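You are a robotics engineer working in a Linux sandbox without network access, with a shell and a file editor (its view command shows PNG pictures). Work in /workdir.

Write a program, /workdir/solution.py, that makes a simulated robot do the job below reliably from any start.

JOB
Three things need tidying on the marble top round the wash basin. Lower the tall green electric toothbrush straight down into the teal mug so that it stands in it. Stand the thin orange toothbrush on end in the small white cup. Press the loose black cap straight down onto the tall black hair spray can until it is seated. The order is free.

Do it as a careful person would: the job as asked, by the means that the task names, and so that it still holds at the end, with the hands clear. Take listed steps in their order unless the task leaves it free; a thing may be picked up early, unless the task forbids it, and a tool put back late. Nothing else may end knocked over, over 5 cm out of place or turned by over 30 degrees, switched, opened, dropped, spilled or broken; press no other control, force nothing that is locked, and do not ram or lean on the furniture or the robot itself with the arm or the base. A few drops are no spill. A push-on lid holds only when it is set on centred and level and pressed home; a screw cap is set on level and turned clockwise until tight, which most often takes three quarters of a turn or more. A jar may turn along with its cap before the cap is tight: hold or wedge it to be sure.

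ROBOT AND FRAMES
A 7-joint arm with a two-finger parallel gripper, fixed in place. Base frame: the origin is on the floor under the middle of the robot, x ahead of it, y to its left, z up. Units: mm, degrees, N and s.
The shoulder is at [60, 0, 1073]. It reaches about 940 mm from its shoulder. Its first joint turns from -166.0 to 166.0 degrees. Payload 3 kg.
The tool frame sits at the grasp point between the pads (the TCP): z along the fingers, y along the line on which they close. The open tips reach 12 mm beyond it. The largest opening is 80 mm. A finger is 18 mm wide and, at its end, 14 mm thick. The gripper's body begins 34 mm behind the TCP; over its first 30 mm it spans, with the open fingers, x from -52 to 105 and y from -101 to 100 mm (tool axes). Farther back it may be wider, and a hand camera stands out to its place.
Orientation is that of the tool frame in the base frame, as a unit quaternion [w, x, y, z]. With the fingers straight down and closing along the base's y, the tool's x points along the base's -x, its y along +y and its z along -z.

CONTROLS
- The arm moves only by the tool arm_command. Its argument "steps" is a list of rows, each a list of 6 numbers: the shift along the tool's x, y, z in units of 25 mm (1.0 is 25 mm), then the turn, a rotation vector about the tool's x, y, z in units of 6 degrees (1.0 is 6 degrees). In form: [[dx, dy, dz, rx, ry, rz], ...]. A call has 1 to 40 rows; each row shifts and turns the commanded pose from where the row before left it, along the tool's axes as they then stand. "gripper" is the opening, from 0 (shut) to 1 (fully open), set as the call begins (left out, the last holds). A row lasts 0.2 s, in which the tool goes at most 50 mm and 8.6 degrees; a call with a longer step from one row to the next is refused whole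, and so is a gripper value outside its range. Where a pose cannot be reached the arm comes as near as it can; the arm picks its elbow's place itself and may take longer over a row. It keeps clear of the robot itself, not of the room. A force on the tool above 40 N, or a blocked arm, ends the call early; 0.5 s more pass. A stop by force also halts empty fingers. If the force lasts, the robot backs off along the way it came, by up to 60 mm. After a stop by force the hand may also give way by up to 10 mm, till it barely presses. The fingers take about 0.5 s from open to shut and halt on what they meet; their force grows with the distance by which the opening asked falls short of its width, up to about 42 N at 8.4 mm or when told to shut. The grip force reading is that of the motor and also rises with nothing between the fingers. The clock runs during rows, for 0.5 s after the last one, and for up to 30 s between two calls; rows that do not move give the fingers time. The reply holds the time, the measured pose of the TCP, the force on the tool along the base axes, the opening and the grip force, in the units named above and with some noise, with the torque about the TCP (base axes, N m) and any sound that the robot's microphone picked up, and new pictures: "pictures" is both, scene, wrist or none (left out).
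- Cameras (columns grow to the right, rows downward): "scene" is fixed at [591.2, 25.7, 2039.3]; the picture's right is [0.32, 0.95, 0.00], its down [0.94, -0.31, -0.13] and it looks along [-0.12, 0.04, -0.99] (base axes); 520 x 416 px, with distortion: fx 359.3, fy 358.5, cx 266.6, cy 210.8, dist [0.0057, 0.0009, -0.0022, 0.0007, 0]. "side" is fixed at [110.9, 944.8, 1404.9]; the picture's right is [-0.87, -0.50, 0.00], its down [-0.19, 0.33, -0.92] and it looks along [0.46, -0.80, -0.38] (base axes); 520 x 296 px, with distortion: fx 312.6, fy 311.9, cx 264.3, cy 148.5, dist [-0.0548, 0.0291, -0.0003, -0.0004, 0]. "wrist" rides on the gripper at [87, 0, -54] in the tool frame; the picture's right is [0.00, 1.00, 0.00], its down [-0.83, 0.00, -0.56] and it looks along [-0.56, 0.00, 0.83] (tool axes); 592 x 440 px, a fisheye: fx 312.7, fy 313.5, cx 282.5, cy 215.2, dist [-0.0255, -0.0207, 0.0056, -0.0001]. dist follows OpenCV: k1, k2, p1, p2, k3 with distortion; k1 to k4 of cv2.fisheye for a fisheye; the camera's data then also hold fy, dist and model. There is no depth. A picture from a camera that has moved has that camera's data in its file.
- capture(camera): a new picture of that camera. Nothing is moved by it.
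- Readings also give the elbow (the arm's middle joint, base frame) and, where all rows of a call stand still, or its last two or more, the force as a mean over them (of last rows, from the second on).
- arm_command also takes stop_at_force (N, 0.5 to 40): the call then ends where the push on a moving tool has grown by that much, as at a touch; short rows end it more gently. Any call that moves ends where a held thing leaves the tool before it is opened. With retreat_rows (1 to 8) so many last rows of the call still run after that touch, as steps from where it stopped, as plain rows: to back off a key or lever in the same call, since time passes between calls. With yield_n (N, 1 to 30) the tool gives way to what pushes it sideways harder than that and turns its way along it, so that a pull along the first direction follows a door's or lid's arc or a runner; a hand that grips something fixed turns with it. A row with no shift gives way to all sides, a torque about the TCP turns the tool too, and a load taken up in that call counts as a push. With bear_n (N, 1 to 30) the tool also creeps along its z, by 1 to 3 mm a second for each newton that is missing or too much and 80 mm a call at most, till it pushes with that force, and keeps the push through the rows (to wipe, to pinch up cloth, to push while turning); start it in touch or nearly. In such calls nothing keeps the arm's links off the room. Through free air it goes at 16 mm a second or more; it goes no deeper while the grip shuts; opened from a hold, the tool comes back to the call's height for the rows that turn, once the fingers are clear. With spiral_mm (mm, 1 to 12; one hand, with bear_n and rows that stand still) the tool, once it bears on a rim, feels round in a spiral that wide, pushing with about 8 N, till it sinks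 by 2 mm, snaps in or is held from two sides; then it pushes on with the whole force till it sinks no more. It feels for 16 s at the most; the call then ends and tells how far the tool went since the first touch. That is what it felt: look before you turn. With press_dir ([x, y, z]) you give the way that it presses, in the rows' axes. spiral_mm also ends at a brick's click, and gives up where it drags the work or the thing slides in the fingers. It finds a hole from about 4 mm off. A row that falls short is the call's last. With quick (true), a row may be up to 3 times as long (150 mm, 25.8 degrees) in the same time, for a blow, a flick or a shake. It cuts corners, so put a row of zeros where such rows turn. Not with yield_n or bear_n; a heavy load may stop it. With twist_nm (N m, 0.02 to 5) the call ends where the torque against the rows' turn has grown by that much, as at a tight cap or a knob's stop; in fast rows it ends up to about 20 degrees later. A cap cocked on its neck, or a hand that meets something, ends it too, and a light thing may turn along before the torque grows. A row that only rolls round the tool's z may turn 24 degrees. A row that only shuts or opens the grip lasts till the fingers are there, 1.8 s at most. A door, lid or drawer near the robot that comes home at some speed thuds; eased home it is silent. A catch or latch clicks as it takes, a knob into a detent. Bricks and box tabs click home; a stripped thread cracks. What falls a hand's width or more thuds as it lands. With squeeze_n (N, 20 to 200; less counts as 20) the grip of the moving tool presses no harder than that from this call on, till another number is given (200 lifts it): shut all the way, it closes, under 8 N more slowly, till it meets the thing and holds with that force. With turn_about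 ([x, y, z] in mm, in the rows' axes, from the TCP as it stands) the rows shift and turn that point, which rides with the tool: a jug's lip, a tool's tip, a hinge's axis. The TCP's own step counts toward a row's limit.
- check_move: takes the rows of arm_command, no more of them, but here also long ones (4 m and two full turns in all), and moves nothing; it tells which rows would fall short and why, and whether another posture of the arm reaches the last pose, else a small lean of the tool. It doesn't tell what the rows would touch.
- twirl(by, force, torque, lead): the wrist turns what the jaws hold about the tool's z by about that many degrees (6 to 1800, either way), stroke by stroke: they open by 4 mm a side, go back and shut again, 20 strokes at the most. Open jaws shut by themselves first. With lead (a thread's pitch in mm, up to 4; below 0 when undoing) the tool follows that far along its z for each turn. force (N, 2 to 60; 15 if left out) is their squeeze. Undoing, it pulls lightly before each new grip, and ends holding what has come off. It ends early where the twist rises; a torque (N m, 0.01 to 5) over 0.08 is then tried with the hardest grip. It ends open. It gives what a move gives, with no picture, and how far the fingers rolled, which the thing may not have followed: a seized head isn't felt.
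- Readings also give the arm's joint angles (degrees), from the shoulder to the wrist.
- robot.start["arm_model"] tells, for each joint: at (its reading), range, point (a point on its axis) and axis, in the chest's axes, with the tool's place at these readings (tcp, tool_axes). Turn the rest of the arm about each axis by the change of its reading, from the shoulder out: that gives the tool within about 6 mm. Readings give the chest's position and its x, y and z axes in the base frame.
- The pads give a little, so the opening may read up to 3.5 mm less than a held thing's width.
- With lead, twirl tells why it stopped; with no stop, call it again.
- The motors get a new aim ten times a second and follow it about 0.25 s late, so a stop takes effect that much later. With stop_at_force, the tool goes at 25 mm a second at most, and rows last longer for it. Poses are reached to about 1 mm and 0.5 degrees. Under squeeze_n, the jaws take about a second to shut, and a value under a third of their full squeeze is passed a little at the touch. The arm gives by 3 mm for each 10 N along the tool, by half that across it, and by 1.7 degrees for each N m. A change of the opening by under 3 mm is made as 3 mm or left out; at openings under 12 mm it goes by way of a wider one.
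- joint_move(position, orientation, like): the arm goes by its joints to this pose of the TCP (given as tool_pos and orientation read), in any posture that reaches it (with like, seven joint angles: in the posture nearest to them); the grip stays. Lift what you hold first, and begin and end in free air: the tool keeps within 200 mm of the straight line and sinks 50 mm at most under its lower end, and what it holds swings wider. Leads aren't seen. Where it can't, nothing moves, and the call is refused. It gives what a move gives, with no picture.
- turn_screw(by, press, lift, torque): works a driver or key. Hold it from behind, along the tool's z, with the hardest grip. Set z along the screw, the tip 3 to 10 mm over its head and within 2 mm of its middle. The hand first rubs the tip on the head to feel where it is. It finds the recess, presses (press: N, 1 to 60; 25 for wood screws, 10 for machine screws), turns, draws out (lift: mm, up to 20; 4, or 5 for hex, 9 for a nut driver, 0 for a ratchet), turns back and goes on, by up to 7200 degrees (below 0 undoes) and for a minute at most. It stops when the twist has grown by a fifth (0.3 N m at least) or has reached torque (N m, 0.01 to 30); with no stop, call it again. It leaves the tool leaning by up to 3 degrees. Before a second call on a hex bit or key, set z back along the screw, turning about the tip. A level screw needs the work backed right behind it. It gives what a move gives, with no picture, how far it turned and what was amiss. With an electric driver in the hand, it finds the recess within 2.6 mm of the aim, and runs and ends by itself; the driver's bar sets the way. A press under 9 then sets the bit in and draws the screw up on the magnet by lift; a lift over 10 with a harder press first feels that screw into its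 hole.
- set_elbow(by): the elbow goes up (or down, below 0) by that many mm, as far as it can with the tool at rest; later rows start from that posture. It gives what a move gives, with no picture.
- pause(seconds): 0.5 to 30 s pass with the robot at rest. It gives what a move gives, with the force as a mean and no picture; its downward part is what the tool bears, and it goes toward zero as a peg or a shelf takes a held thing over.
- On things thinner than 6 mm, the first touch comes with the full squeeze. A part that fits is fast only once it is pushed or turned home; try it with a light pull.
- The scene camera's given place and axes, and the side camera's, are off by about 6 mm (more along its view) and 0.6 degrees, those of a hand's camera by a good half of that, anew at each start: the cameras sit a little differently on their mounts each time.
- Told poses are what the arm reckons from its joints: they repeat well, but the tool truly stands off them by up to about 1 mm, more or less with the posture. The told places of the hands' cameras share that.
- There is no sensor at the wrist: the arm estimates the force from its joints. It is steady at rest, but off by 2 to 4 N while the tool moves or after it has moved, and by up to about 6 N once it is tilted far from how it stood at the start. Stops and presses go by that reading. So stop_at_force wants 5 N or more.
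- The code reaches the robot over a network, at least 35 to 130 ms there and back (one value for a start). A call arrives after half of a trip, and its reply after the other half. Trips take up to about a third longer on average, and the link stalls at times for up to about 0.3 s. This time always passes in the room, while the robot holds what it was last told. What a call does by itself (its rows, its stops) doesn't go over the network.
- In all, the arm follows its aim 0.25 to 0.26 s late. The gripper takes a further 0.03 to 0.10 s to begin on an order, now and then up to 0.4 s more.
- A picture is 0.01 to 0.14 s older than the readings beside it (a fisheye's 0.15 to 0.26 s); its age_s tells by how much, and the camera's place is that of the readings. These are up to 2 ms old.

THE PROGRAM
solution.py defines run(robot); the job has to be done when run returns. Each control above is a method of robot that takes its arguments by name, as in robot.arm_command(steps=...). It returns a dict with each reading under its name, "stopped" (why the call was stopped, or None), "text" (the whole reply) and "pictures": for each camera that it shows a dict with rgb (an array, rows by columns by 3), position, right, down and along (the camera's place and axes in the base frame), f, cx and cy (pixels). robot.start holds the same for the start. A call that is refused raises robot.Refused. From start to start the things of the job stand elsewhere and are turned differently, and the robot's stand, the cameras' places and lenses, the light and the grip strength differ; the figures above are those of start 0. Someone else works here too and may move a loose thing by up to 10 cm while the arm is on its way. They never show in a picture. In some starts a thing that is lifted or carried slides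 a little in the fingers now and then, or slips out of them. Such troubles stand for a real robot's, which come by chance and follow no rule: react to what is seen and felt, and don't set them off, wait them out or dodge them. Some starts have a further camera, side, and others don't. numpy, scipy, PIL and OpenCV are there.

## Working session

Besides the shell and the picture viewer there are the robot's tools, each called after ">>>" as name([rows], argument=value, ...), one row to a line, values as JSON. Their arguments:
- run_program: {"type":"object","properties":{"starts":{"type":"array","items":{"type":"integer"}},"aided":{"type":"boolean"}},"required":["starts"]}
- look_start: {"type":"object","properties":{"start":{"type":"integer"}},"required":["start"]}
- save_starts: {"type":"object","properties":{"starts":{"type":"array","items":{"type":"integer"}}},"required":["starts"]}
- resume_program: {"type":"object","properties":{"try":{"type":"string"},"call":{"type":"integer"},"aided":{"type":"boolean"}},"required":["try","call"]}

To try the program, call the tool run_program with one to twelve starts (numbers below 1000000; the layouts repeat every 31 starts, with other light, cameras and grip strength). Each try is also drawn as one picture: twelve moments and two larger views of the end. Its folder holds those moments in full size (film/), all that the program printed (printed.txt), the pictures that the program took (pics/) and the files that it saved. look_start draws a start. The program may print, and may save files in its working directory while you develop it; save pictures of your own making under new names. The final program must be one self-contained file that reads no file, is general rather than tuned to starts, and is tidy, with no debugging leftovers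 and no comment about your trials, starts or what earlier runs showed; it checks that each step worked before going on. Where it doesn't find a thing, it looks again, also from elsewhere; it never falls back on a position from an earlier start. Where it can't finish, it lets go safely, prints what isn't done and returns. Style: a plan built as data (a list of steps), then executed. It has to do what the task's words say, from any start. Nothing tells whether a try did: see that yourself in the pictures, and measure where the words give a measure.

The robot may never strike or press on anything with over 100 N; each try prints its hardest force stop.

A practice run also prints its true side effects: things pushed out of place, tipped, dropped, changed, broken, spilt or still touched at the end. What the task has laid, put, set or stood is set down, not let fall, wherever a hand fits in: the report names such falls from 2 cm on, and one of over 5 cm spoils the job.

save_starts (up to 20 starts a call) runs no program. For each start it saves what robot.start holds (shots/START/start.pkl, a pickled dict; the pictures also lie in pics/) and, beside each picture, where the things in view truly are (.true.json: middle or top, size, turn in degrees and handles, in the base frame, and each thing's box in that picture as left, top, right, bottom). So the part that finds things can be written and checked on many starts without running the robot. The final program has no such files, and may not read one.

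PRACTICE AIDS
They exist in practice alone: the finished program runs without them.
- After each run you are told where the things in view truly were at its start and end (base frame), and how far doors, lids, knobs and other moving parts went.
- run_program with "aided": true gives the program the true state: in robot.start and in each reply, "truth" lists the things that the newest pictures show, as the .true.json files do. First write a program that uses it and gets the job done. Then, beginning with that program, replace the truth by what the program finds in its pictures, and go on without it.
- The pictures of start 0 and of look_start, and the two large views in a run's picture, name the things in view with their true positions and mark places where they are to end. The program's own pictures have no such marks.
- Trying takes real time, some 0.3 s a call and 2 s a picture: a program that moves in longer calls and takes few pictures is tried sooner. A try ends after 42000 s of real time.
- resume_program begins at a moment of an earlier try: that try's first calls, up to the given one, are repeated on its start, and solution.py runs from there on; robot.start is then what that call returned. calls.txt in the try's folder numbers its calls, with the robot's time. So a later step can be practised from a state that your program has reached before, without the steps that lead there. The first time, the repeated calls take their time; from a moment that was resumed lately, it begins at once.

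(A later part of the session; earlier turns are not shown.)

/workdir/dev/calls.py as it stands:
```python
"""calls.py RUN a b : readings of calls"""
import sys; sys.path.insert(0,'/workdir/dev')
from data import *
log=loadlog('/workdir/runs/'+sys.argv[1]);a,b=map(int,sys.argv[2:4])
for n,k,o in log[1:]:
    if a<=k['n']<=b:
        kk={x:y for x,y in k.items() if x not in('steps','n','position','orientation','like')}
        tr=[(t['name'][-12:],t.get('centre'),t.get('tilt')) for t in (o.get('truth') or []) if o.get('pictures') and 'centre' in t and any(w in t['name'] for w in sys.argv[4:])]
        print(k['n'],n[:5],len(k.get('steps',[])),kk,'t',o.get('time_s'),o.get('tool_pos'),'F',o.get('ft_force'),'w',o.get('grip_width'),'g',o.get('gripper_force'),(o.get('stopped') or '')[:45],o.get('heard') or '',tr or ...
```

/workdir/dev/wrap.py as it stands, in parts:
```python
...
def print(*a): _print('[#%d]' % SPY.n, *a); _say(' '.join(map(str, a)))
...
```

>>> run_program(starts=[77,68,79,80,81,82,83,84,85,86,87,88], aided=true)

```text
start 77: the program ran to its end; ended at 405 s after 205 calls; force stops 0; side effects: none; picture: runs/030_start77/film.png
truly, at the start (base frame, mm): electric toothbrush middle [461.0, 343.0, 989.0], turned -39.0 degrees; tooth mug top [680.0, 495.0, 884.0], turned 180.0 degrees; toothbrush middle [679.0, 370.0, 889.0], turned 12.0 degrees; rinsing cup top [580.0, 500.0, 884.0], turned -180.0 degrees; hair spray can middle [750.0, -235.0, 979.0], turned -135.0 degrees
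truly, at the end (base frame, mm): electric toothbrush middle [680.0, 497.0, 993.0], turned -6.0 degrees; tooth mug top [680.0, 495.0, 884.0], turned -180.0 degrees; toothbrush middle [568.0, 503.0, 974.0], turned 77.0 degrees; rinsing cup top [580.0, 500.0, 884.0], turned 180.0 degrees; hair spray can middle [749.0, -234.0, 979.0], turned -135.0 degrees; basin tap lever middle [666.0, 45.0, 957.0], turned to -0.0 degrees (shut 0.0, open 28.0); electric toothbrush button middle [678.0, 480.0, 984.0], slid to -0.0 (shut 0.0, open 2.0); rinsing cup middle [580.0, 500.0, 915.0], turned 180.0 degrees; tooth mug middle [680.0, 495.0, 928.0], turned -180.0 degrees; soap dispenser pump middle [739.0, -87.0, 1057.0], slid to -0.0 (shut 0.0, open 14.0)
truly, parts that move: shower gel flip cap turns from 0 (shut) to 130 (open) degrees: -0 at the start, -0 to -0 on the way, -0 at the end; shampoo flip cap turns from 0 (shut) to 130 (open) degrees: -0 at the start, -0 to -0 on the way, -0 at the end; soap dispenser pump slides from 0 (shut) to 14 (open) mm: -0 at the start, -0 to -0 on the way, -0 at the end; basin tap lever turns from 0 (shut) to 28 (open) degrees: -0 at the start, -0 to -0 on the way, -0 at the end; shower wall-side door turns from 0 (shut) to 36 (open) degrees: 31 at the start, 31 to 31 on the way, 31 at the end; electric toothbrush button slides from 0 (shut) to 2 (open) mm: -0 at the start, -0 to -0 on the way, -0 at the end; vanity first door turns from 0 (shut) to 88 (open) degrees: 0 at the start, 0 to 0 on the way, 0 at the end; vanity second door turns from 0 (shut) to 88 (open) degrees: 0 at the start, 0 to 0 on the way, 0 at the end
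[#205] done: stand the electric toothbrush in the mug
[#205] done: stand the orange toothbrush in the cup
[#205] done: press the cap onto the spray can
cpu 60 s

start 68: the program ran to its end; ended at 309 s after 161 calls; force stops 0; side effects: none; picture: runs/030_start68/film.png
truly, at the start (base frame, mm): electric toothbrush middle [488.0, 551.0, 989.0], turned 106.0 degrees; tooth mug top [680.0, 591.0, 884.0], turned 180.0 degrees; toothbrush middle [534.0, 462.0, 889.0], turned 9.0 degrees; rinsing cup top [580.0, 596.0, 884.0], turned 180.0 degrees; hair spray can middle [750.0, -139.0, 979.0], turned -135.0 degrees
truly, at the end (base frame, mm): electric toothbrush middle [682.0, 591.0, 993.0], turned 67.0 degrees; tooth mug top [680.0, 591.0, 884.0], turned 180.0 degrees; toothbrush middle [570.0, 594.0, 974.0], turned 10.0 degrees; rinsing cup top [580.0, 596.0, 884.0], turned 180.0 degrees; hair spray can middle [749.0, -139.0, 979.0], turned -134.0 degrees; basin tap lever middle [666.0, 145.0, 957.0], turned to -0.0 degrees (shut 0.0, open 28.0); rinsing cup middle [580.0, 596.0, 915.0], turned 180.0 degrees; tooth mug middle [680.0, 591.0, 928.0], turned 180.0 degrees; soap dispenser pump middle [739.0, 9.0, 1057.0], slid to -0.0 (shut 0.0, open 14.0)
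truly, parts that move: shower gel flip cap turns from 0 (shut) to 130 (open) degrees: -0 at the start, -0 to -0 on the way, -0 at the end; soap dispenser pump slides from 0 (shut) to 14 (open) mm: -0 at the start, -0 to -0 on the way, -0 at the end; shampoo flip cap turns from 0 (shut) to 130 (open) degrees: -0 at the start, -0 to -0 on the way, -0 at the end; basin tap lever turns from 0 (shut) to 28 (open) degrees: -0 at the start, -0 to -0 on the way, -0 at the end; shower wall-side door turns from 0 (shut) to 36 (open) degrees: 31 at the start, 31 to 31 on the way, 31 at the end; electric toothbrush button slides from 0 (shut) to 2 (open) mm: -0 at the start, -0 to -0 on the way, -0 at the end; vanity first door turns from 0 (shut) to 88 (open) degrees: 0 at the start, 0 to 0 on the way, 0 at the end
[#161] done: stand the electric toothbrush in the mug
[#161] done: stand the orange toothbrush in the cup
[#161] done: press the cap onto the spray can
cpu 40 s

start 79: the program ran to its end; ended at 346 s after 176 calls; force stops 0; side effects: none; picture: runs/030_start79/film.png
truly, at the start (base frame, mm): electric toothbrush middle [441.0, 622.0, 989.0], turned -84.0 degrees; tooth mug top [680.0, 592.0, 884.0], turned 180.0 degrees; toothbrush middle [531.0, 533.0, 889.0], turned 177.0 degrees; rinsing cup top [580.0, 597.0, 884.0], turned 180.0 degrees; hair spray can middle [683.0, -129.0, 979.0], turned -88.0 degrees; shower gel flip cap middle [624.0, -233.0, 1068.0], turned to -0.0 degrees (shut 0.0, open 130.0); shower gel bottle middle [624.0, -233.0, 970.0], turned -168.0 degrees; hair spray can cap middle [580.0, -133.0, 900.0], turned 180.0 degrees; shower wall-side door middle [560.0, -386.0, 1017.0], turned to 31.0 degrees (shut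 0.0, open 36.0); shampoo flip cap middle [728.0, -205.0, 1038.0], turned to -0.0 degrees (shut 0.0, open 130.0); soap dispenser pump middle [739.0, 10.0, 1057.0], slid to -0.0 (shut 0.0, open 14.0)
truly, at the end (base frame, mm): electric toothbrush middle [678.0, 592.0, 993.0], turned -83.0 degrees; toothbrush middle [570.0, 594.0, 974.0], turned 49.0 degrees; rinsing cup top [580.0, 597.0, 884.0], turned 180.0 degrees; hair spray can middle [682.0, -127.0, 979.0], turned -87.0 degrees; electric toothbrush button middle [661.0, 590.0, 984.0], slid to -0.0 (shut 0.0, open 2.0); rinsing cup middle [580.0, 597.0, 915.0], turned 180.0 degrees; basin tap lever middle [666.0, 195.0, 957.0], turned to -0.0 degrees (shut 0.0, open 28.0); tooth mug middle [680.0, 592.0, 928.0], turned 180.0 degrees
truly, parts that move: shower gel flip cap turns from 0 (shut) to 130 (open) degrees: -0 at the start, -0 to -0 on the way, -0 at the end; shower wall-side door turns from 0 (shut) to 36 (open) degrees: 31 at the start, 31 to 31 on the way, 31 at the end; shampoo flip cap turns from 0 (shut) to 130 (open) degrees: -0 at the start, -0 to -0 on the way, -0 at the end; soap dispenser pump slides from 0 (shut) to 14 (open) mm: -0 at the start, -0 to -0 on the way, -0 at the end; basin tap lever turns from 0 (shut) to 28 (open) degrees: -0 at the start, -0 to -0 on the way, -0 at the end; electric toothbrush button slides from 0 (shut) to 2 (open) mm: -0 at the start, -0 to -0 on the way, -0 at the end; vanity first door turns from 0 (shut) to 88 (open) degrees: 0 at the start, 0 to 0 on the way, 0 at the end
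[#30] stand the electric toothbrush in the mug: the electric toothbrush has shifted in the fingers
[#176] done: stand the electric toothbrush in the mug
[#176] done: stand the orange toothbrush in the cup
[#176] done: press the cap onto the spray can
cpu 39 s

start 80: the program ran to its end; ended at 297 s after 151 calls; force stops 0; side effects: none; picture: runs/030_start80/film.png
truly, at the start (base frame, mm): electric toothbrush middle [453.0, 577.0, 989.0], turned -61.0 degrees; tooth mug top [680.0, 583.0, 884.0], turned 180.0 degrees; toothbrush middle [462.0, 473.0, 889.0], turned 13.0 degrees; rinsing cup top [580.0, 588.0, 884.0], turned 180.0 degrees; hair spray can middle [723.0, -299.0, 979.0], turned 92.0 degrees
truly, at the end (base frame, mm): electric toothbrush middle [680.0, 581.0, 993.0], turned -61.0 degrees; tooth mug top [680.0, 583.0, 884.0], turned 180.0 degrees; toothbrush middle [568.0, 589.0, 974.0], turned -71.0 degrees; rinsing cup top [580.0, 588.0, 884.0], turned 180.0 degrees; hair spray can middle [723.0, -299.0, 979.0], turned 92.0 degrees; basin tap lever middle [666.0, 145.0, 957.0], turned to -0.0 degrees (shut 0.0, open 28.0); electric toothbrush button middle [666.0, 573.0, 984.0], slid to -0.0 (shut 0.0, open 2.0); rinsing cup middle [580.0, 588.0, 915.0], turned 180.0 degrees; tooth mug middle [680.0, 583.0, 928.0], turned 180.0 degrees; soap dispenser pump middle [739.0, 1.0, 1057.0], slid to -0.0 (shut 0.0, open 14.0)
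truly, parts that move: shower gel flip cap turns from 0 (shut) to 130 (open) degrees: -0 at the start, -0 to -0 on the way, -0 at the end; soap dispenser pump slides from 0 (shut) to 14 (open) mm: -0 at the start, -0 to -0 on the way, -0 at the end; shampoo flip cap turns from 0 (shut) to 130 (open) degrees: -0 at the start, -0 to -0 on the way, -0 at the end; basin tap lever turns from 0 (shut) to 28 (open) degrees: -0 at the start, -0 to -0 on the way, -0 at the end; shower wall-side door turns from 0 (shut) to 36 (open) degrees: 31 at the start, 31 to 31 on the way, 31 at the end; electric toothbrush button slides from 0 (shut) to 2 (open) mm: -0 at the start, -0 to -0 on the way, -0 at the end; vanity first door turns from 0 (shut) to 88 (open) degrees: 0 at the start, 0 to 0 on the way, 0 at the end; vanity second door turns from 0 (shut) to 88 (open) degrees: 0 at the start, 0 to 0 on the way, 0 at the end
[#151] done: stand the electric toothbrush in the mug
[#151] done: stand the orange toothbrush in the cup
[#151] done: press the cap onto the spray can
cpu 39 s

start 81: the program ran to its end; ended at 356 s after 169 calls; force stops 0; side effects: none; picture: runs/030_start81/film.png
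truly, at the start (base frame, mm): electric toothbrush middle [521.0, 505.0, 989.0], turned 111.0 degrees; tooth mug top [680.0, 580.0, 884.0], turned 180.0 degrees; toothbrush middle [710.0, 452.0, 889.0], turned 8.0 degrees; rinsing cup top [580.0, 585.0, 884.0], turned -180.0 degrees; hair spray can middle [750.0, -150.0, 979.0], turned -135.0 degrees
truly, at the end (base frame, mm): electric toothbrush middle [680.0, 577.0, 993.0], turned 73.0 degrees; tooth mug top [680.0, 580.0, 884.0], turned -180.0 degrees; toothbrush middle [571.0, 584.0, 974.0], turned 144.0 degrees; rinsing cup top [580.0, 585.0, 884.0], turned 180.0 degrees; hair spray can middle [750.0, -150.0, 979.0], turned -134.0 degrees; basin tap lever middle [666.0, 145.0, 957.0], turned to -0.0 degrees (shut 0.0, open 28.0); rinsing cup middle [580.0, 585.0, 915.0], turned 180.0 degrees; tooth mug middle [680.0, 580.0, 928.0], turned -180.0 degrees; soap dispenser pump middle [739.0, -3.0, 1057.0], slid to -0.0 (shut 0.0, open 14.0)
truly, parts that move: shower gel flip cap turns from 0 (shut) to 130 (open) degrees: -0 at the start, -0 to -0 on the way, -0 at the end; soap dispenser pump slides from 0 (shut) to 14 (open) mm: -0 at the start, -0 to -0 on the way, -0 at the end; shampoo flip cap turns from 0 (shut) to 130 (open) degrees: -0 at the start, -0 to -0 on the way, -0 at the end; basin tap lever turns from 0 (shut) to 28 (open) degrees: -0 at the start, -0 to -0 on the way, -0 at the end; shower wall-side door turns from 0 (shut) to 36 (open) degrees: 31 at the start, 31 to 31 on the way, 31 at the end; electric toothbrush button slides from 0 (shut) to 2 (open) mm: -0 at the start, -0 to -0 on the way, -0 at the end; vanity first door turns from 0 (shut) to 88 (open) degrees: 0 at the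 start, 0 to 0 on the way, 0 at the end; vanity second door turns from 0 (shut) to 88 (open) degrees: 0 at the start, 0 to 0 on the way, 0 at the end
[#169] done: stand the electric toothbrush in the mug
[#169] done: stand the orange toothbrush in the cup
[#169] done: press the cap onto the spray can
cpu 55 s

start 82: the program ran to its end; ended at 480 s after 241 calls; force stops 0; side effects: none; picture: runs/030_start82/film.png
truly, at the start (base frame, mm): electric toothbrush middle [509.0, 450.0, 989.0], turned -93.0 degrees; tooth mug top [730.0, 533.0, 884.0], turned 180.0 degrees; toothbrush middle [633.0, 470.0, 889.0], turned -173.0 degrees; rinsing cup top [630.0, 538.0, 884.0], turned -180.0 degrees; hair spray can middle [800.0, -197.0, 979.0], turned -135.0 degrees; basin tap lever middle [716.0, 95.0, 957.0], turned to -0.0 degrees (shut 0.0, open 28.0); soap dispenser pump middle [789.0, -49.0, 1057.0], slid to -0.0 (shut 0.0, open 14.0); electric toothbrush button middle [493.0, 451.0, 980.0], slid to -0.0 (shut 0.0, open 2.0)
truly, at the end (base frame, mm): electric toothbrush middle [730.0, 534.0, 993.0], turned -75.0 degrees; tooth mug top [730.0, 533.0, 884.0], turned -180.0 degrees; toothbrush middle [615.0, 522.0, 974.0], turned -145.0 degrees; rinsing cup top [631.0, 539.0, 884.0], turned -174.0 degrees; hair spray can middle [800.0, -197.0, 979.0], turned -135.0 degrees; basin tap lever middle [716.0, 95.0, 957.0], turned to -0.0 degrees (shut 0.0, open 28.0); electric toothbrush button middle [714.0, 530.0, 984.0], slid to -0.0 (shut 0.0, open 2.0); rinsing cup middle [631.0, 539.0, 915.0], turned -174.0 degrees; tooth mug middle [730.0, 533.0, 928.0], turned -180.0 degrees; soap dispenser pump middle [789.0, -49.0,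 1057.0], slid to -0.0 (shut 0.0, open 14.0)
truly, parts that move: basin tap lever turns from 0 (shut) to 28 (open) degrees: -0 at the start, -0 to -0 on the way, -0 at the end; soap dispenser pump slides from 0 (shut) to 14 (open) mm: -0 at the start, -0 to -0 on the way, -0 at the end; electric toothbrush button slides from 0 (shut) to 2 (open) mm: -0 at the start, -0 to -0 on the way, -0 at the end; shower gel flip cap turns from 0 (shut) to 130 (open) degrees: -0 at the start, -0 to -0 on the way, -0 at the end; shampoo flip cap turns from 0 (shut) to 130 (open) degrees: -0 at the start, -0 to -0 on the way, -0 at the end; shower wall-side door turns from 0 (shut) to 36 (open) degrees: 31 at the start, 31 to 31 on the way, 31 at the end; vanity first door turns from 0 (shut) to 88 (open) degrees: 0 at the start, 0 to 0 on the way, 0 at the end
[#30] stand the electric toothbrush in the mug: the electric toothbrush has shifted in the fingers
[#241] done: stand the electric toothbrush in the mug
[#241] done: stand the orange toothbrush in the cup
[#241] done: press the cap onto the spray can
cpu 58 s

start 83: the program ran to its end; ended at 328 s after 167 calls; force stops 0; side effects: none; picture: runs/030_start83/film.png
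truly, at the start (base frame, mm): electric toothbrush middle [459.0, 508.0, 989.0], turned -55.0 degrees; tooth mug top [680.0, 533.0, 884.0], turned 180.0 degrees; toothbrush middle [526.0, 461.0, 889.0], turned -3.0 degrees; rinsing cup top [580.0, 538.0, 884.0], turned 180.0 degrees; hair spray can middle [701.0, -139.0, 979.0], turned -174.0 degrees; basin tap lever middle [666.0, 145.0, 957.0], turned to -0.0 degrees (shut 0.0, open 28.0); soap dispenser pump middle [739.0, -49.0, 1057.0], slid to -0.0 (shut 0.0, open 14.0); electric toothbrush button middle [446.0, 498.0, 980.0], slid to -0.0 (shut 0.0, open 2.0)
truly, at the end (base frame, mm): electric toothbrush middle [682.0, 531.0, 993.0], turned -93.0 degrees; tooth mug top [680.0, 533.0, 884.0], turned 180.0 degrees; toothbrush middle [567.0, 538.0, 974.0], turned -100.0 degrees; rinsing cup top [580.0, 538.0, 884.0], turned 180.0 degrees; hair spray can middle [701.0, -139.0, 979.0], turned -174.0 degrees; electric toothbrush button middle [666.0, 532.0, 984.0], slid to -0.0 (shut 0.0, open 2.0); rinsing cup middle [580.0, 538.0, 915.0], turned 180.0 degrees; basin tap lever middle [666.0, 145.0, 957.0], turned to -0.0 degrees (shut 0.0, open 28.0); tooth mug middle [680.0, 533.0, 928.0], turned 180.0 degrees
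truly, parts that move: basin tap lever turns from 0 (shut) to 28 (open) degrees: -0 at the start, -0 to -0 on the way, -0 at the end; soap dispenser pump slides from 0 (shut) to 14 (open) mm: -0 at the start, -0 to -0 on the way, -0 at the end; electric toothbrush button slides from 0 (shut) to 2 (open) mm: -0 at the start, -0 to -0 on the way, -0 at the end; shower gel flip cap turns from 0 (shut) to 130 (open) degrees: -0 at the start, -0 to -0 on the way, -0 at the end; shampoo flip cap turns from 0 (shut) to 130 (open) degrees: -0 at the start, -0 to -0 on the way, -0 at the end; shower wall-side door turns from 0 (shut) to 36 (open) degrees: 31 at the start, 31 to 31 on the way, 31 at the end; vanity first door turns from 0 (shut) to 88 (open) degrees: 0 at the start, 0 to 0 on the way, 0 at the end; vanity second door turns from 0 (shut) to 88 (open) degrees: 0 at the start, 0 to 0 on the way, 0 at the end
[#167] done: stand the electric toothbrush in the mug
[#167] done: stand the orange toothbrush in the cup
[#167] done: press the cap onto the spray can
cpu 45 s

start 84: the program ran to its end; ended at 470 s after 248 calls; force stops 0; side effects: none; picture: runs/030_start84/film.png
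truly, at the start (base frame, mm): electric toothbrush middle [486.0, 528.0, 989.0], turned 87.0 degrees; tooth mug top [680.0, 635.0, 884.0], turned 180.0 degrees; toothbrush middle [681.0, 506.0, 889.0], turned -47.0 degrees; rinsing cup top [580.0, 640.0, 884.0], turned -180.0 degrees; hair spray can middle [667.0, -82.0, 979.0], turned -90.0 degrees
truly, at the end (base frame, mm): electric toothbrush middle [680.0, 636.0, 993.0], turned 120.0 degrees; tooth mug top [680.0, 635.0, 884.0], turned -180.0 degrees; toothbrush middle [568.0, 641.0, 974.0], turned 158.0 degrees; rinsing cup top [580.0, 640.0, 884.0], turned 180.0 degrees; hair spray can middle [667.0, -82.0, 979.0], turned -90.0 degrees; basin tap lever middle [666.0, 195.0, 957.0], turned to -0.0 degrees (shut 0.0, open 28.0); rinsing cup middle [580.0, 640.0, 915.0], turned 180.0 degrees; tooth mug middle [680.0, 635.0, 928.0], turned -180.0 degrees; soap dispenser pump middle [739.0, 52.0, 1057.0], slid to -0.0 (shut 0.0, open 14.0)
truly, parts that move: shower gel flip cap turns from 0 (shut) to 130 (open) degrees: -0 at the start, -0 to -0 on the way, -0 at the end; soap dispenser pump slides from 0 (shut) to 14 (open) mm: -0 at the start, -0 to -0 on the way, -0 at the end; shampoo flip cap turns from 0 (shut) to 130 (open) degrees: -0 at the start, -0 to -0 on the way, -0 at the end; basin tap lever turns from 0 (shut) to 28 (open) degrees: -0 at the start, -0 to -0 on the way, -0 at the end; shower wall-side door turns from 0 (shut) to 36 (open) degrees: 31 at the start, 31 to 31 on the way, 31 at the end; electric toothbrush button slides from 0 (shut) to 2 (open) mm: -0 at the start, -0 to -0 on the way, -0 at the end
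[#32] stand the electric toothbrush in the mug: the electric toothbrush has shifted in the fingers
[#94] stand the orange toothbrush in the cup: the orange toothbrush is no longer where it was
[#188] press the cap onto the spray can: the black cap slipped out of the fingers
[#248] done: stand the electric toothbrush in the mug
[#248] done: stand the orange toothbrush in the cup
[#248] done: press the cap onto the spray can
cpu 62 s

start 85: the program ran to its end; ended at 342 s after 182 calls; force stops 0; side effects: none; picture: runs/030_start85/film.png
truly, at the start (base frame, mm): electric toothbrush middle [557.0, 510.0, 989.0], turned 124.0 degrees; tooth mug top [730.0, 533.0, 884.0], turned 180.0 degrees; toothbrush middle [595.0, 605.0, 889.0], turned -174.0 degrees; rinsing cup top [630.0, 538.0, 884.0], turned 180.0 degrees; hair spray can middle [727.0, -145.0, 979.0], turned -94.0 degrees
truly, at the end (base frame, mm): electric toothbrush middle [732.0, 534.0, 993.0], turned 136.0 degrees; tooth mug top [730.0, 533.0, 884.0], turned -180.0 degrees; toothbrush middle [621.0, 538.0, 974.0], turned 121.0 degrees; rinsing cup top [630.0, 538.0, 884.0], turned -180.0 degrees; hair spray can middle [727.0, -145.0, 979.0], turned -94.0 degrees; rinsing cup middle [630.0, 538.0, 915.0], turned -180.0 degrees; basin tap lever middle [716.0, 145.0, 957.0], turned to -0.0 degrees (shut 0.0, open 28.0); tooth mug middle [730.0, 533.0, 928.0], turned -180.0 degrees
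truly, parts that move: shower gel flip cap turns from 0 (shut) to 130 (open) degrees: -0 at the start, -0 to -0 on the way, -0 at the end; soap dispenser pump slides from 0 (shut) to 14 (open) mm: -0 at the start, -0 to -0 on the way, -0 at the end; shampoo flip cap turns from 0 (shut) to 130 (open) degrees: -0 at the start, -0 to -0 on the way, -0 at the end; basin tap lever turns from 0 (shut) to 28 (open) degrees: -0 at the start, -0 to -0 on the way, -0 at the end; shower wall-side door turns from 0 (shut) to 36 (open) degrees: 31 at the start, 31 to 31 on the way, 31 at the end; vanity first door turns from 0 (shut) to 88 (open) degrees: 0 at the start, 0 to 0 on the way, 0 at the end; vanity centre door turns from 0 (shut) to 88 (open) degrees: 0 at the start, 0 to 0 on the way, 0 at the end; vanity second door turns from 0 (shut) to 88 (open) degrees: 0 at the start, 0 to 0 on the way, 0 at the end
[#77] stand the orange toothbrush in the cup: the orange toothbrush has shifted in the fingers
[#80] stand the orange toothbrush in the cup: the arm was stopped on its way (the held thing left the tool; the commanded pose is now the measured one)
[#81] stand the orange toothbrush in the cup: the orange toothbrush slipped out of the fingers
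[#182] done: stand the electric toothbrush in the mug
[#182] done: stand the orange toothbrush in the cup
[#182] done: press the cap onto the spray can
cpu 43 s

start 86: the program ran to its end; ended at 282 s after 150 calls; force stops 0; side effects: none; picture: runs/030_start86/film.png
truly, at the start (base frame, mm): electric toothbrush middle [501.0, 554.0, 989.0], turned 49.0 degrees; tooth mug top [680.0, 537.0, 884.0], turned 180.0 degrees; toothbrush middle [464.0, 459.0, 889.0], turned -173.0 degrees; rinsing cup top [580.0, 542.0, 884.0], turned 180.0 degrees; hair spray can middle [663.0, -143.0, 979.0], turned -116.0 degrees; basin tap lever middle [666.0, 145.0, 957.0], turned to -0.0 degrees (shut 0.0, open 28.0); soap dispenser pump middle [739.0, -45.0, 1057.0], slid to -0.0 (shut 0.0, open 14.0); soap dispenser middle [748.0, -50.0, 956.0], turned -120.0 degrees
truly, at the end (base frame, mm): electric toothbrush middle [681.0, 537.0, 993.0], turned 49.0 degrees; tooth mug top [680.0, 537.0, 884.0], turned -180.0 degrees; toothbrush middle [566.0, 542.0, 974.0], turned -162.0 degrees; rinsing cup top [580.0, 542.0, 884.0], turned 180.0 degrees; hair spray can middle [663.0, -144.0, 979.0], turned -117.0 degrees; electric toothbrush button middle [693.0, 526.0, 984.0], slid to -0.0 (shut 0.0, open 2.0); rinsing cup middle [580.0, 542.0, 915.0], turned 180.0 degrees; basin tap lever middle [666.0, 145.0, 957.0], turned to -0.0 degrees (shut 0.0, open 28.0); tooth mug middle [680.0, 537.0, 928.0], turned -180.0 degrees
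truly, parts that move: basin tap lever turns from 0 (shut) to 28 (open) degrees: -0 at the start, -0 to -0 on the way, -0 at the end; soap dispenser pump slides from 0 (shut) to 14 (open) mm: -0 at the start, -0 to -0 on the way, -0 at the end; shower gel flip cap turns from 0 (shut) to 130 (open) degrees: -0 at the start, -0 to -0 on the way, -0 at the end; shampoo flip cap turns from 0 (shut) to 130 (open) degrees: -0 at the start, -0 to -0 on the way, -0 at the end; shower wall-side door turns from 0 (shut) to 36 (open) degrees: 31 at the start, 31 to 31 on the way, 31 at the end; electric toothbrush button slides from 0 (shut) to 2 (open) mm: -0 at the start, -0 to -0 on the way, -0 at the end; vanity first door turns from 0 (shut) to 88 (open) degrees: 0 at the start, 0 to 0 on the way, 0 at the end; vanity second door turns from 0 (shut) to 88 (open) degrees: 0 at the start, 0 to 0 on the way, 0 at the end
[#150] done: stand the electric toothbrush in the mug
[#150] done: stand the orange toothbrush in the cup
[#150] done: press the cap onto the spray can
cpu 37 s

start 87: the program ran to its end; ended at 348 s after 177 calls; force stops 0; side effects: none; picture: runs/030_start87/film.png
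truly, at the start (base frame, mm): electric toothbrush middle [523.0, 529.0, 989.0], turned 102.0 degrees; tooth mug top [730.0, 477.0, 884.0], turned 180.0 degrees; toothbrush middle [630.0, 382.0, 889.0], turned 180.0 degrees; rinsing cup top [630.0, 482.0, 884.0], turned 180.0 degrees; hair spray can middle [742.0, -242.0, 979.0], turned -60.0 degrees; basin tap lever middle [716.0, 95.0, 957.0], turned to -0.0 degrees (shut 0.0, open 28.0); soap dispenser pump middle [789.0, -105.0, 1057.0], slid to -0.0 (shut 0.0, open 14.0)
truly, at the end (base frame, mm): electric toothbrush middle [730.0, 478.0, 993.0], turned 64.0 degrees; tooth mug top [730.0, 477.0, 884.0], turned 180.0 degrees; toothbrush middle [616.0, 481.0, 974.0], turned -134.0 degrees; hair spray can middle [742.0, -242.0, 979.0], turned -60.0 degrees; rinsing cup middle [630.0, 482.0, 915.0], turned 180.0 degrees; basin tap lever middle [716.0, 95.0, 957.0], turned to -0.0 degrees (shut 0.0, open 28.0); tooth mug middle [730.0, 477.0, 928.0], turned 180.0 degrees
truly, parts that move: basin tap lever turns from 0 (shut) to 28 (open) degrees: -0 at the start, -0 to -0 on the way, -0 at the end; soap dispenser pump slides from 0 (shut) to 14 (open) mm: -0 at the start, -0 to -0 on the way, -0 at the end; shower gel flip cap turns from 0 (shut) to 130 (open) degrees: -0 at the start, -0 to -0 on the way, -0 at the end; shampoo flip cap turns from 0 (shut) to 130 (open) degrees: -0 at the start, -0 to -0 on the way, -0 at the end; shower wall-side door turns from 0 (shut) to 36 (open) degrees: 31 at the start, 31 to 31 on the way, 31 at the end; electric toothbrush button slides from 0 (shut) to 2 (open) mm: -0 at the start, -0 to -0 on the way, -0 at the end; vanity first door turns from 0 (shut) to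 88 (open) degrees: 0 at the start, 0 to 0 on the way, 0 at the end; vanity second door turns from 0 (shut) to 88 (open) degrees: 0 at the start, 0 to 0 on the way, 0 at the end
[#177] done: stand the electric toothbrush in the mug
[#177] done: stand the orange toothbrush in the cup
[#177] done: press the cap onto the spray can
cpu 48 s

start 88: the program ran to its end; ended at 449 s after 245 calls; force stops 0; side effects: none; picture: runs/030_start88/film.png
truly, at the start (base frame, mm): electric toothbrush middle [470.0, 459.0, 989.0], turned 57.0 degrees; tooth mug top [680.0, 489.0, 884.0], turned 180.0 degrees; toothbrush middle [580.0, 394.0, 889.0], turned 180.0 degrees; rinsing cup top [580.0, 494.0, 884.0], turned 180.0 degrees; hair spray can middle [660.0, -158.0, 979.0], turned -76.0 degrees; soap dispenser pump middle [739.0, -93.0, 1057.0], slid to -0.0 (shut 0.0, open 14.0); basin tap lever middle [666.0, 95.0, 957.0], turned to -0.0 degrees (shut 0.0, open 28.0); soap dispenser middle [748.0, -98.0, 956.0], turned -120.0 degrees; shower gel flip cap middle [624.0, -336.0, 1068.0], turned to -0.0 degrees (shut 0.0, open 130.0); mini rose water bottle cap middle [765.0, -174.0, 957.0], turned -110.0 degrees; hair spray can cap middle [580.0, -236.0, 900.0], turned 180.0 degrees; shampoo flip cap middle [728.0, -308.0, 1038.0], turned to -0.0 degrees (shut 0.0, open 130.0); mini rose water bottle middle [765.0, -174.0, 920.0], turned -110.0 degrees; shower gel bottle middle [624.0, -336.0, 970.0], turned -168.0 degrees
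truly, at the end (base frame, mm): electric toothbrush middle [681.0, 488.0, 993.0], turned 16.0 degrees; tooth mug top [680.0, 489.0, 884.0], turned 180.0 degrees; toothbrush middle [572.0, 493.0, 974.0], turned 58.0 degrees; rinsing cup top [580.0, 494.0, 884.0], turned 180.0 degrees; hair spray can middle [657.0, -159.0, 979.0], turned -76.0 degrees; electric toothbrush button middle [686.0, 472.0, 984.0], slid to -0.0 (shut 0.0, open 2.0); rinsing cup middle [580.0, 494.0, 915.0], turned 180.0 degrees; basin tap lever middle [666.0, 95.0, 957.0], turned to -0.0 degrees (shut 0.0, open 28.0); tooth mug middle [680.0, 489.0, 928.0], turned 180.0 degrees
truly, parts that move: soap dispenser pump slides from 0 (shut) to 14 (open) mm: -0 at the start, -0 to -0 on the way, -0 at the end; basin tap lever turns from 0 (shut) to 28 (open) degrees: -0 at the start, -0 to -0 on the way, -0 at the end; shower gel flip cap turns from 0 (shut) to 130 (open) degrees: -0 at the start, -0 to -0 on the way, -0 at the end; shampoo flip cap turns from 0 (shut) to 130 (open) degrees: -0 at the start, -0 to -0 on the way, -0 at the end; shower wall-side door turns from 0 (shut) to 36 (open) degrees: 31 at the start, 31 to 31 on the way, 31 at the end; electric toothbrush button slides from 0 (shut) to 2 (open) mm: -0 at the start, -0 to -0 on the way, -0 at the end; extractor fan switch turns from -7 (shut) to 7 (open) degrees: -7 at the start, -7 to -7 on the way, -7 at the end; vanity first door turns from 0 (shut) to 88 (open) degrees: 0 at the start, 0 to 0 on the way, 0 at the end
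[#245] done: stand the electric toothbrush in the mug
[#245] done: stand the orange toothbrush in the cup
[#245] done: press the cap onto the spray can
cpu 49 s
```

```bash
cd /workdir && export OMP_NUM_THREADS=1 OPENBLAS_NUM_THREADS=1; cp -r src tmp/src_030; cat dev/ends.py; python dev/ends.py 030 | cut -c1-200; python dev/caps.py 030 | cut -c1-150; for s in 82 88; do grep -v "follow\|held\|search\|seated" runs/030_start$s/trace.txt | cut -c1-60,130-220; done
```

```text
import sys,glob,pickle,numpy as np
for d in sorted(sum((glob.glob(f'/workdir/runs/{p}*') for p in sys.argv[1:]),[])):
    try: log=pickle.load(open(d+'/log.pkl','rb'))
    except OSError: continue
    T={}
    for n,k,o in log:
        for t in o.get('truth') or []: T[t['name']]=t
    if 'toothbrush' in T and 'rinsing cup' in T:
        b,c=T['toothbrush'],T['rinsing cup'];c=np.array(c.get('centre',c.get('top')))
        print(d.split('/')[-1],(np.array(b['centre'])-c)[:2].round(),b['centre'][2],b.get('tilt'),b.get('yaw'),end=' | ')
030_start68 [-10.  -2.] 974.0 90 10.0 | 030_start77 [-12.   3.] 974.0 90 77.0 | 030_start79 [-10.  -3.] 974.0 90 49.0 | 030_start80 [-12.   1.] 974.0 90 -71.0 | 030_start81 [-9. -1.] 974.0 90 144.0 | 
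030_start68 120 tilt28 servo [ 0.52 -0.34] canerr [ 0.2 -0.2] holderr [1.5 0.2] true [-0.78 -0.74] 1.1 snap 18
030_start77 143 tilt28 servo [ 0.48 -0.43] canerr [ 1.5  -0.51] holderr [-2.1  -0.69] true [ 4.08 -0.24] 4.1 snap 39
030_start79 147 tilt22 servo [-0.91  0.37] canerr [-0.96  0.37] holderr [-0.1  -0.35] true [-1.77  1.08] 2.1 snap 4
030_start80 118 tilt12 servo [-0.49 -0.71] canerr [ 1.06 -0.83] holderr [0.49 0.09] true [ 0.08 -1.62] 1.6 snap 7
030_start81 141 tilt28 servo [0.07 0.99] canerr [-1.1 -0.8] holderr [ 0.3 -0.2] true [-1.33  0.39] 1.4 snap 5
030_start82 172 tilt28 servo [ 0.5  -0.14] canerr [-0.   0.3] holderr [-0.8  0.4] true [ 1.3  -0.24] 1.3 snap 6
030_start83 137 tilt22 servo [-0.12  0.17] canerr [0.48 0.14] holderr [0.58 0.43] true [-0.22 -0.11] 0.3 snap 7
030_start84 219 tilt22 servo [-0.23  0.13] canerr [ 0.54 -1.11] holderr [ 0.96 -0.37] true [-0.65 -0.61] 0.9 snap 4
030_start85 155 tilt22 servo [ 0.37 -0.07] canerr [-0.  -0.3] holderr [ 0.2 -0.4] true [0.17 0.03] 0.2 snap 4
030_start86 120 tilt22 servo [-0.53  0.31] canerr [0.47 0.17] holderr [0.93 0.66] true [-0.99 -0.18] 1.0 snap 5
030_start87 145 tilt22 servo [-0.23  0.53] canerr [ 0.23 -0.79] holderr [ 0.06 -0.31] true [-0.06  0.05] 0.1 snap 7
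030_start88 140 tilt22 servo [-0.16 -0.25] canerr [-0.1  0. ] holderr [ 1.9 -0.2] true [-2.16 -0.05] 2.2 snap None
12 mean [-0.06  0.05  0.19 -0.3   0.33 -0.06 -0.19 -0.19] sd [0.44 0.45 0.7  0.48 1.01 0.39 1.57 0.62]
#18 transfer electric toothbrush cost 1.9 w64
stand the electric toothbrush in the mug: the electric tooth
#32 arm_command stop=stopped in row 17: the force on the too r heard=None F=[-0.8, 1.1, 0.0] at [510.4, 451.1, 1034.9] w=7.5
#45 transfer electric toothbrush cost 2.0 w64
#68 arm_command stop=stopped in row 10: the force on the too r heard=None F=[0.6, 0.2, -1.3] at [731.3, 533.7, 1006.0] w=26.0
#83 transfer orange toothbrush None
#83 restage None
#83 drag [-39. -13.   0.]
#94 arm_command stop=stopped in row 14: the force on the too r heard=None F=[1.4, 1.5, -1.5] at [645.5, 473.4, 904.9] w=0.0
#107 transfer orange toothbrush cost 2.4 w32
#135 arm_command stop=stopped in row 8: the force on the too ro heard=None F=[-0.7, 1.4, -1.5] at [612.8, 538.1, 994.0] w=12.0
#149 transfer black cap cost 5.0 w78
#175 arm_command stop=stopped in row 14: the force on the toe r heard=None F=[0.7, 1.8, -0.6] at [798.7, -196.9, 1076.5] w=45.8
#181 arm_command stop=None heard=snap F=[3.2, 0.8, 13.8] at 
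#192 transfer orange toothbrush cost 1.2 w32
#214 arm_command stop=stopped in row 11: the force on the toe r heard=None F=[-1.1, 2.6, -2.0] at [628.9, 531.0, 990.0] w=10.0
done: stand the electric toothbrush in the mug
done: stand the orange toothbrush in the cup
done: press the cap onto the spray can
#17 transfer electric toothbrush cost 1.9 w64
#38 arm_command stop=stopped in row 9: the force on the toolro heard=None F=[0.2, -1.5, 2.5] at [681.5, 488.5, 1008.4] w=25.9
#51 transfer orange toothbrush None
#51 restage None
#51 drag [-52.  39.   0.]
#60 arm_command stop=stopped in row 12: the force on the too r heard=None F=[0.7, -1.1, 0.9] at [595.2, 395.9, 904.9] w=0.0
#76 transfer orange toothbrush cost 2.4 w32
#105 arm_command stop=stopped in row 8: the force on the too ro heard=None F=[-0.2, -1.3, 1.5] at [563.1, 493.2, 992.9] w=12.2
#119 transfer black cap cost 1.1 w78
#143 arm_command stop=stopped in row 13: the force on the toe r heard=None F=[0.4, -0.7, 0.7] at [660.1, -158.5, 1077.5] w=46.4
#155 arm_command stop=stopped in row 15: the force on the toe r heard=None F=[-0.8, -0.7, 0.5] at [663.6, -159.1, 1075.7] w=44.3
#171 arm_command stop=stopped in row 15: the force on the toe r heard=None F=[0.7, -1.1, 0.8] at [655.2, -159.0, 1075.5] w=44.3
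#187 arm_command stop=stopped in row 15: the force on the toe r heard=None F=[0.4, -0.1, 0.9] at [669.1, -159.3, 1076.6] w=44.3
#202 arm_command stop=stopped in row 14: the force on the toe r heard=None F=[1.7, -1.0, 0.8] at [653.9, -158.9, 1077.4] w=44.3
#218 arm_command stop=stopped in row 13: the force on the toe r heard=None F=[0.8, -1.4, 1.4] at [659.0, -159.4, 1078.7] w=44.3
#224 arm_command stop=None heard=snap F=[3.1, -0.6, 18.2] at
done: stand the electric toothbrush in the mug
done: stand the orange toothbrush in the cup
done: press the cap onto the spray can
```

View /workdir/runs/030_start88/film.png

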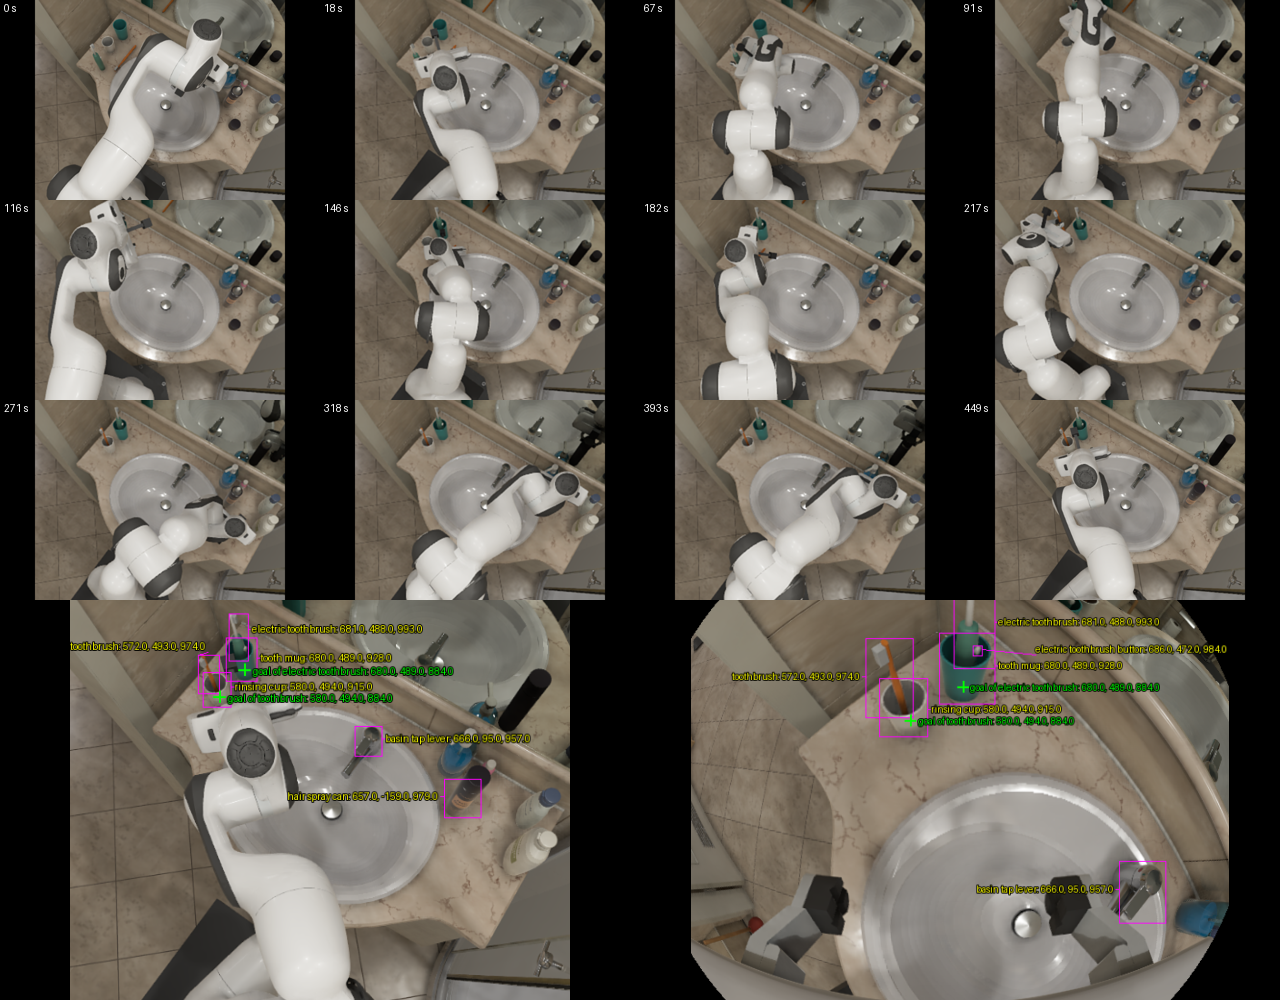

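```bash
cd /workdir && export OMP_NUM_THREADS=1 OPENBLAS_NUM_THREADS=1; cat > tmp/c1.py <<'E'
import sys,glob,pickle,numpy as np
for d in sorted(glob.glob('/workdir/runs/%s_*'%sys.argv[1])):
    log=pickle.load(open(d+'/log.pkl','rb'));T={}
    for n,k,o in log:
        for t in o.get('truth') or []: T[t['name']]=(t,k.get('n'))
    c,n=T['hair spray can cap'];print(d[-7:],n,np.array(c['centre'])-T['hair spray can'][0]['centre'],c.get('tilt'),[k.get('n') for _,k,o in log if 'snap' in str(o.get('heard'))])
E
python tmp/c1.py 030; python dev/calls.py 030_start88 140 226 | cut -c1-125 | awk '{print $1,$2,$3,$(NF-12),$(NF-11),$(NF-10),$(NF-9),$(NF-8),$(NF-7),$(NF-6),$(NF-5),$(NF-4),$(NF-3),$(NF-2),$(NF-1),$NF}' | head -34; python dev/show.py -r 030_start88 228-245
```

```text
start68 153 [ 0.  0. 91.] 0 [141]
start77 197 [ 0.  0. 91.] 0 [185]
start79 168 [ 0.  0. 91.] 0 [154]
start80 139 [ 0.  0. 91.] 0 [128]
start81 161 [ 0.  0. 91.] 0 [149]
start82 194 [ 0.  0. 91.] 0 [181]
start83 159 [ 0.  0. 91.] 0 [147]
start84 240 [ 0.  0. 91.] 0 [226]
start85 174 [ 0.  0. 91.] 0 [162]
start86 142 [ 0.  0. 91.] 0 [128]
start87 169 [ 0.  0. 91.] 0 [155]
start88 237 [ 0.  0. 91.] 0 [224]
140 arm_c 2 t 285.2 [659.6, -157.2, 1110.0] F [-0.3, -1.6, -0.6] w 46.6 g 22.2
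141 arm_c 6 t 287.1 [659.5, -157.1, 1087.6] F [-0.5, -1.7, 0.3] w 46.6 g 22.1
142 arm_c 2 t 288.1 [659.4, -158.4, 1087.4] F [1.0, -1.6, 0.7] w 46.6 g 22.8
143 arm_c 18 [0.4, -0.7, 0.7] w 46.4 g 22.4 stopped in row 13: the for
144 arm_c 4 t 292.7 [660.1, -158.6, 1077.4] F [0.3, -0.6, 3.9] w 46.4 g 22.5
145 arm_c 4 t 294.1 [660.1, -158.7, 1077.4] F [0.2, -0.4, 7.3] w 46.4 g 22.1
146 arm_c 4 t 295.5 [660.3, -158.8, 1077.3] F [0.0, -0.2, 10.5] w 46.4 g 22.8
147 arm_c 4 t 296.9 [660.3, -158.8, 1077.3] F [0.3, 1.2, 13.9] w 46.4 g 22.3
148 arm_c 4 t 298.8 [659.1, -158.7, 1070.8] F [0.2, -0.1, 8.5] w 44.4 g 19.4
149 arm_c 2 t 299.7 [659.0, -158.7, 1071.0] F [0.5, -0.8, 1.4] w 44.4 g 19.2
150 arm_c 5 t 301.5 [659.0, -158.7, 1071.0] F [0.5, -0.9, 0.6] w 56.4 g 0.1
151 arm_c 2 t 302.4 [658.8, -158.8, 1077.2] F [0.0, -2.1, -0.7] w 56.4 g 0.1
152 arm_c 5 t 304.8 [658.8, -158.7, 1077.2] F [0.1, -2.1, -0.8] w 44.3 g 18.8
153 arm_c 6 t 306.6 [659.0, -158.6, 1090.2] F [0.4, -0.3, 0.5] w 44.3 g 19.5
154 arm_c 2 t 307.5 [662.9, -159.2, 1088.5] F [-0.1, -0.9, -0.9] w 44.3 g 19.6
155 arm_c 18 [-0.8, -0.7, 0.5] w 44.3 g 19.5 stopped in row 15: the fo
156 arm_c 4 t 312.3 [663.7, -159.1, 1075.8] F [-0.8, -0.2, 4.5] w 44.3 g 19.1
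157 arm_c 4 t 313.7 [663.7, -159.1, 1075.7] F [-1.0, -0.3, 7.3] w 44.3 g 19.6
158 arm_c 4 t 315.1 [663.7, -159.2, 1075.7] F [-1.4, -0.1, 10.5] w 44.3 g 19.5
159 arm_c 4 t 316.4 [663.7, -159.2, 1075.7] F [-1.2, 0.5, 14.0] w 44.3 g 18.8
160 arm_c 4 t 318.1 [663.4, -159.2, 1075.7] F [3.2, -0.7, 16.9] w 44.3 g 19.1
161 arm_c 4 t 319.4 [663.5, -159.3, 1075.6] F [2.8, -1.1, 20.2] w 44.3 g 19.4
162 arm_c 4 t 320.8 [663.5, -159.4, 1075.5] F [2.1, -0.7, 23.3] w 44.3 g 19.2
163 arm_c 4 t 322.1 [663.1, -159.5, 1072.6] F [1.3, 0.7, 21.1] w 44.2 g 18.5
164 arm_c 4 t 323.5 [663.2, -159.6, 1071.0] F [2.2, 0.0, 23.0] w 44.2 g 18.7
165 arm_c 2 t 324.5 [662.8, -159.5, 1071.5] F [0.6, -1.2, 2.8] w 44.2 g 18.6
166 arm_c 5 t 326.2 [662.4, -159.4, 1071.3] F [0.4, -1.3, 0.1] w 56.2 g 0.1
167 arm_c 2 t 327.2 [662.3, -159.3, 1075.3] F [-0.7, -1.0, -0.8] w 56.2 g 0.1
168 arm_c 5 t 329.1 [662.3, -159.2, 1075.4] F [-0.7, -1.1, -0.9] w 44.3 g 19.2
169 arm_c 6 t 330.9 [662.2, -159.4, 1088.7] F [0.6, -1.2, -0.9] w 44.3 g 19.1
170 arm_c 3 t 332.1 [654.5, -159.7, 1088.3] F [1.2, -1.4, 0.7] w 44.3 g 18.9
171 arm_c 18 [0.7, -1.1, 0.8] w 44.3 g 19.4 stopped in row 15: the for
172 arm_c 4 t 337.0 [655.2, -159.2, 1075.5] F [0.2, -1.9, 4.2] w 44.3 g 18.6
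173 arm_c 4 t 338.3 [655.3, -159.9, 1075.7] F [-0.1, -1.6, 8.9] w 44.3 g 19.2
030_start88 [232, 236, 239, 245]
```

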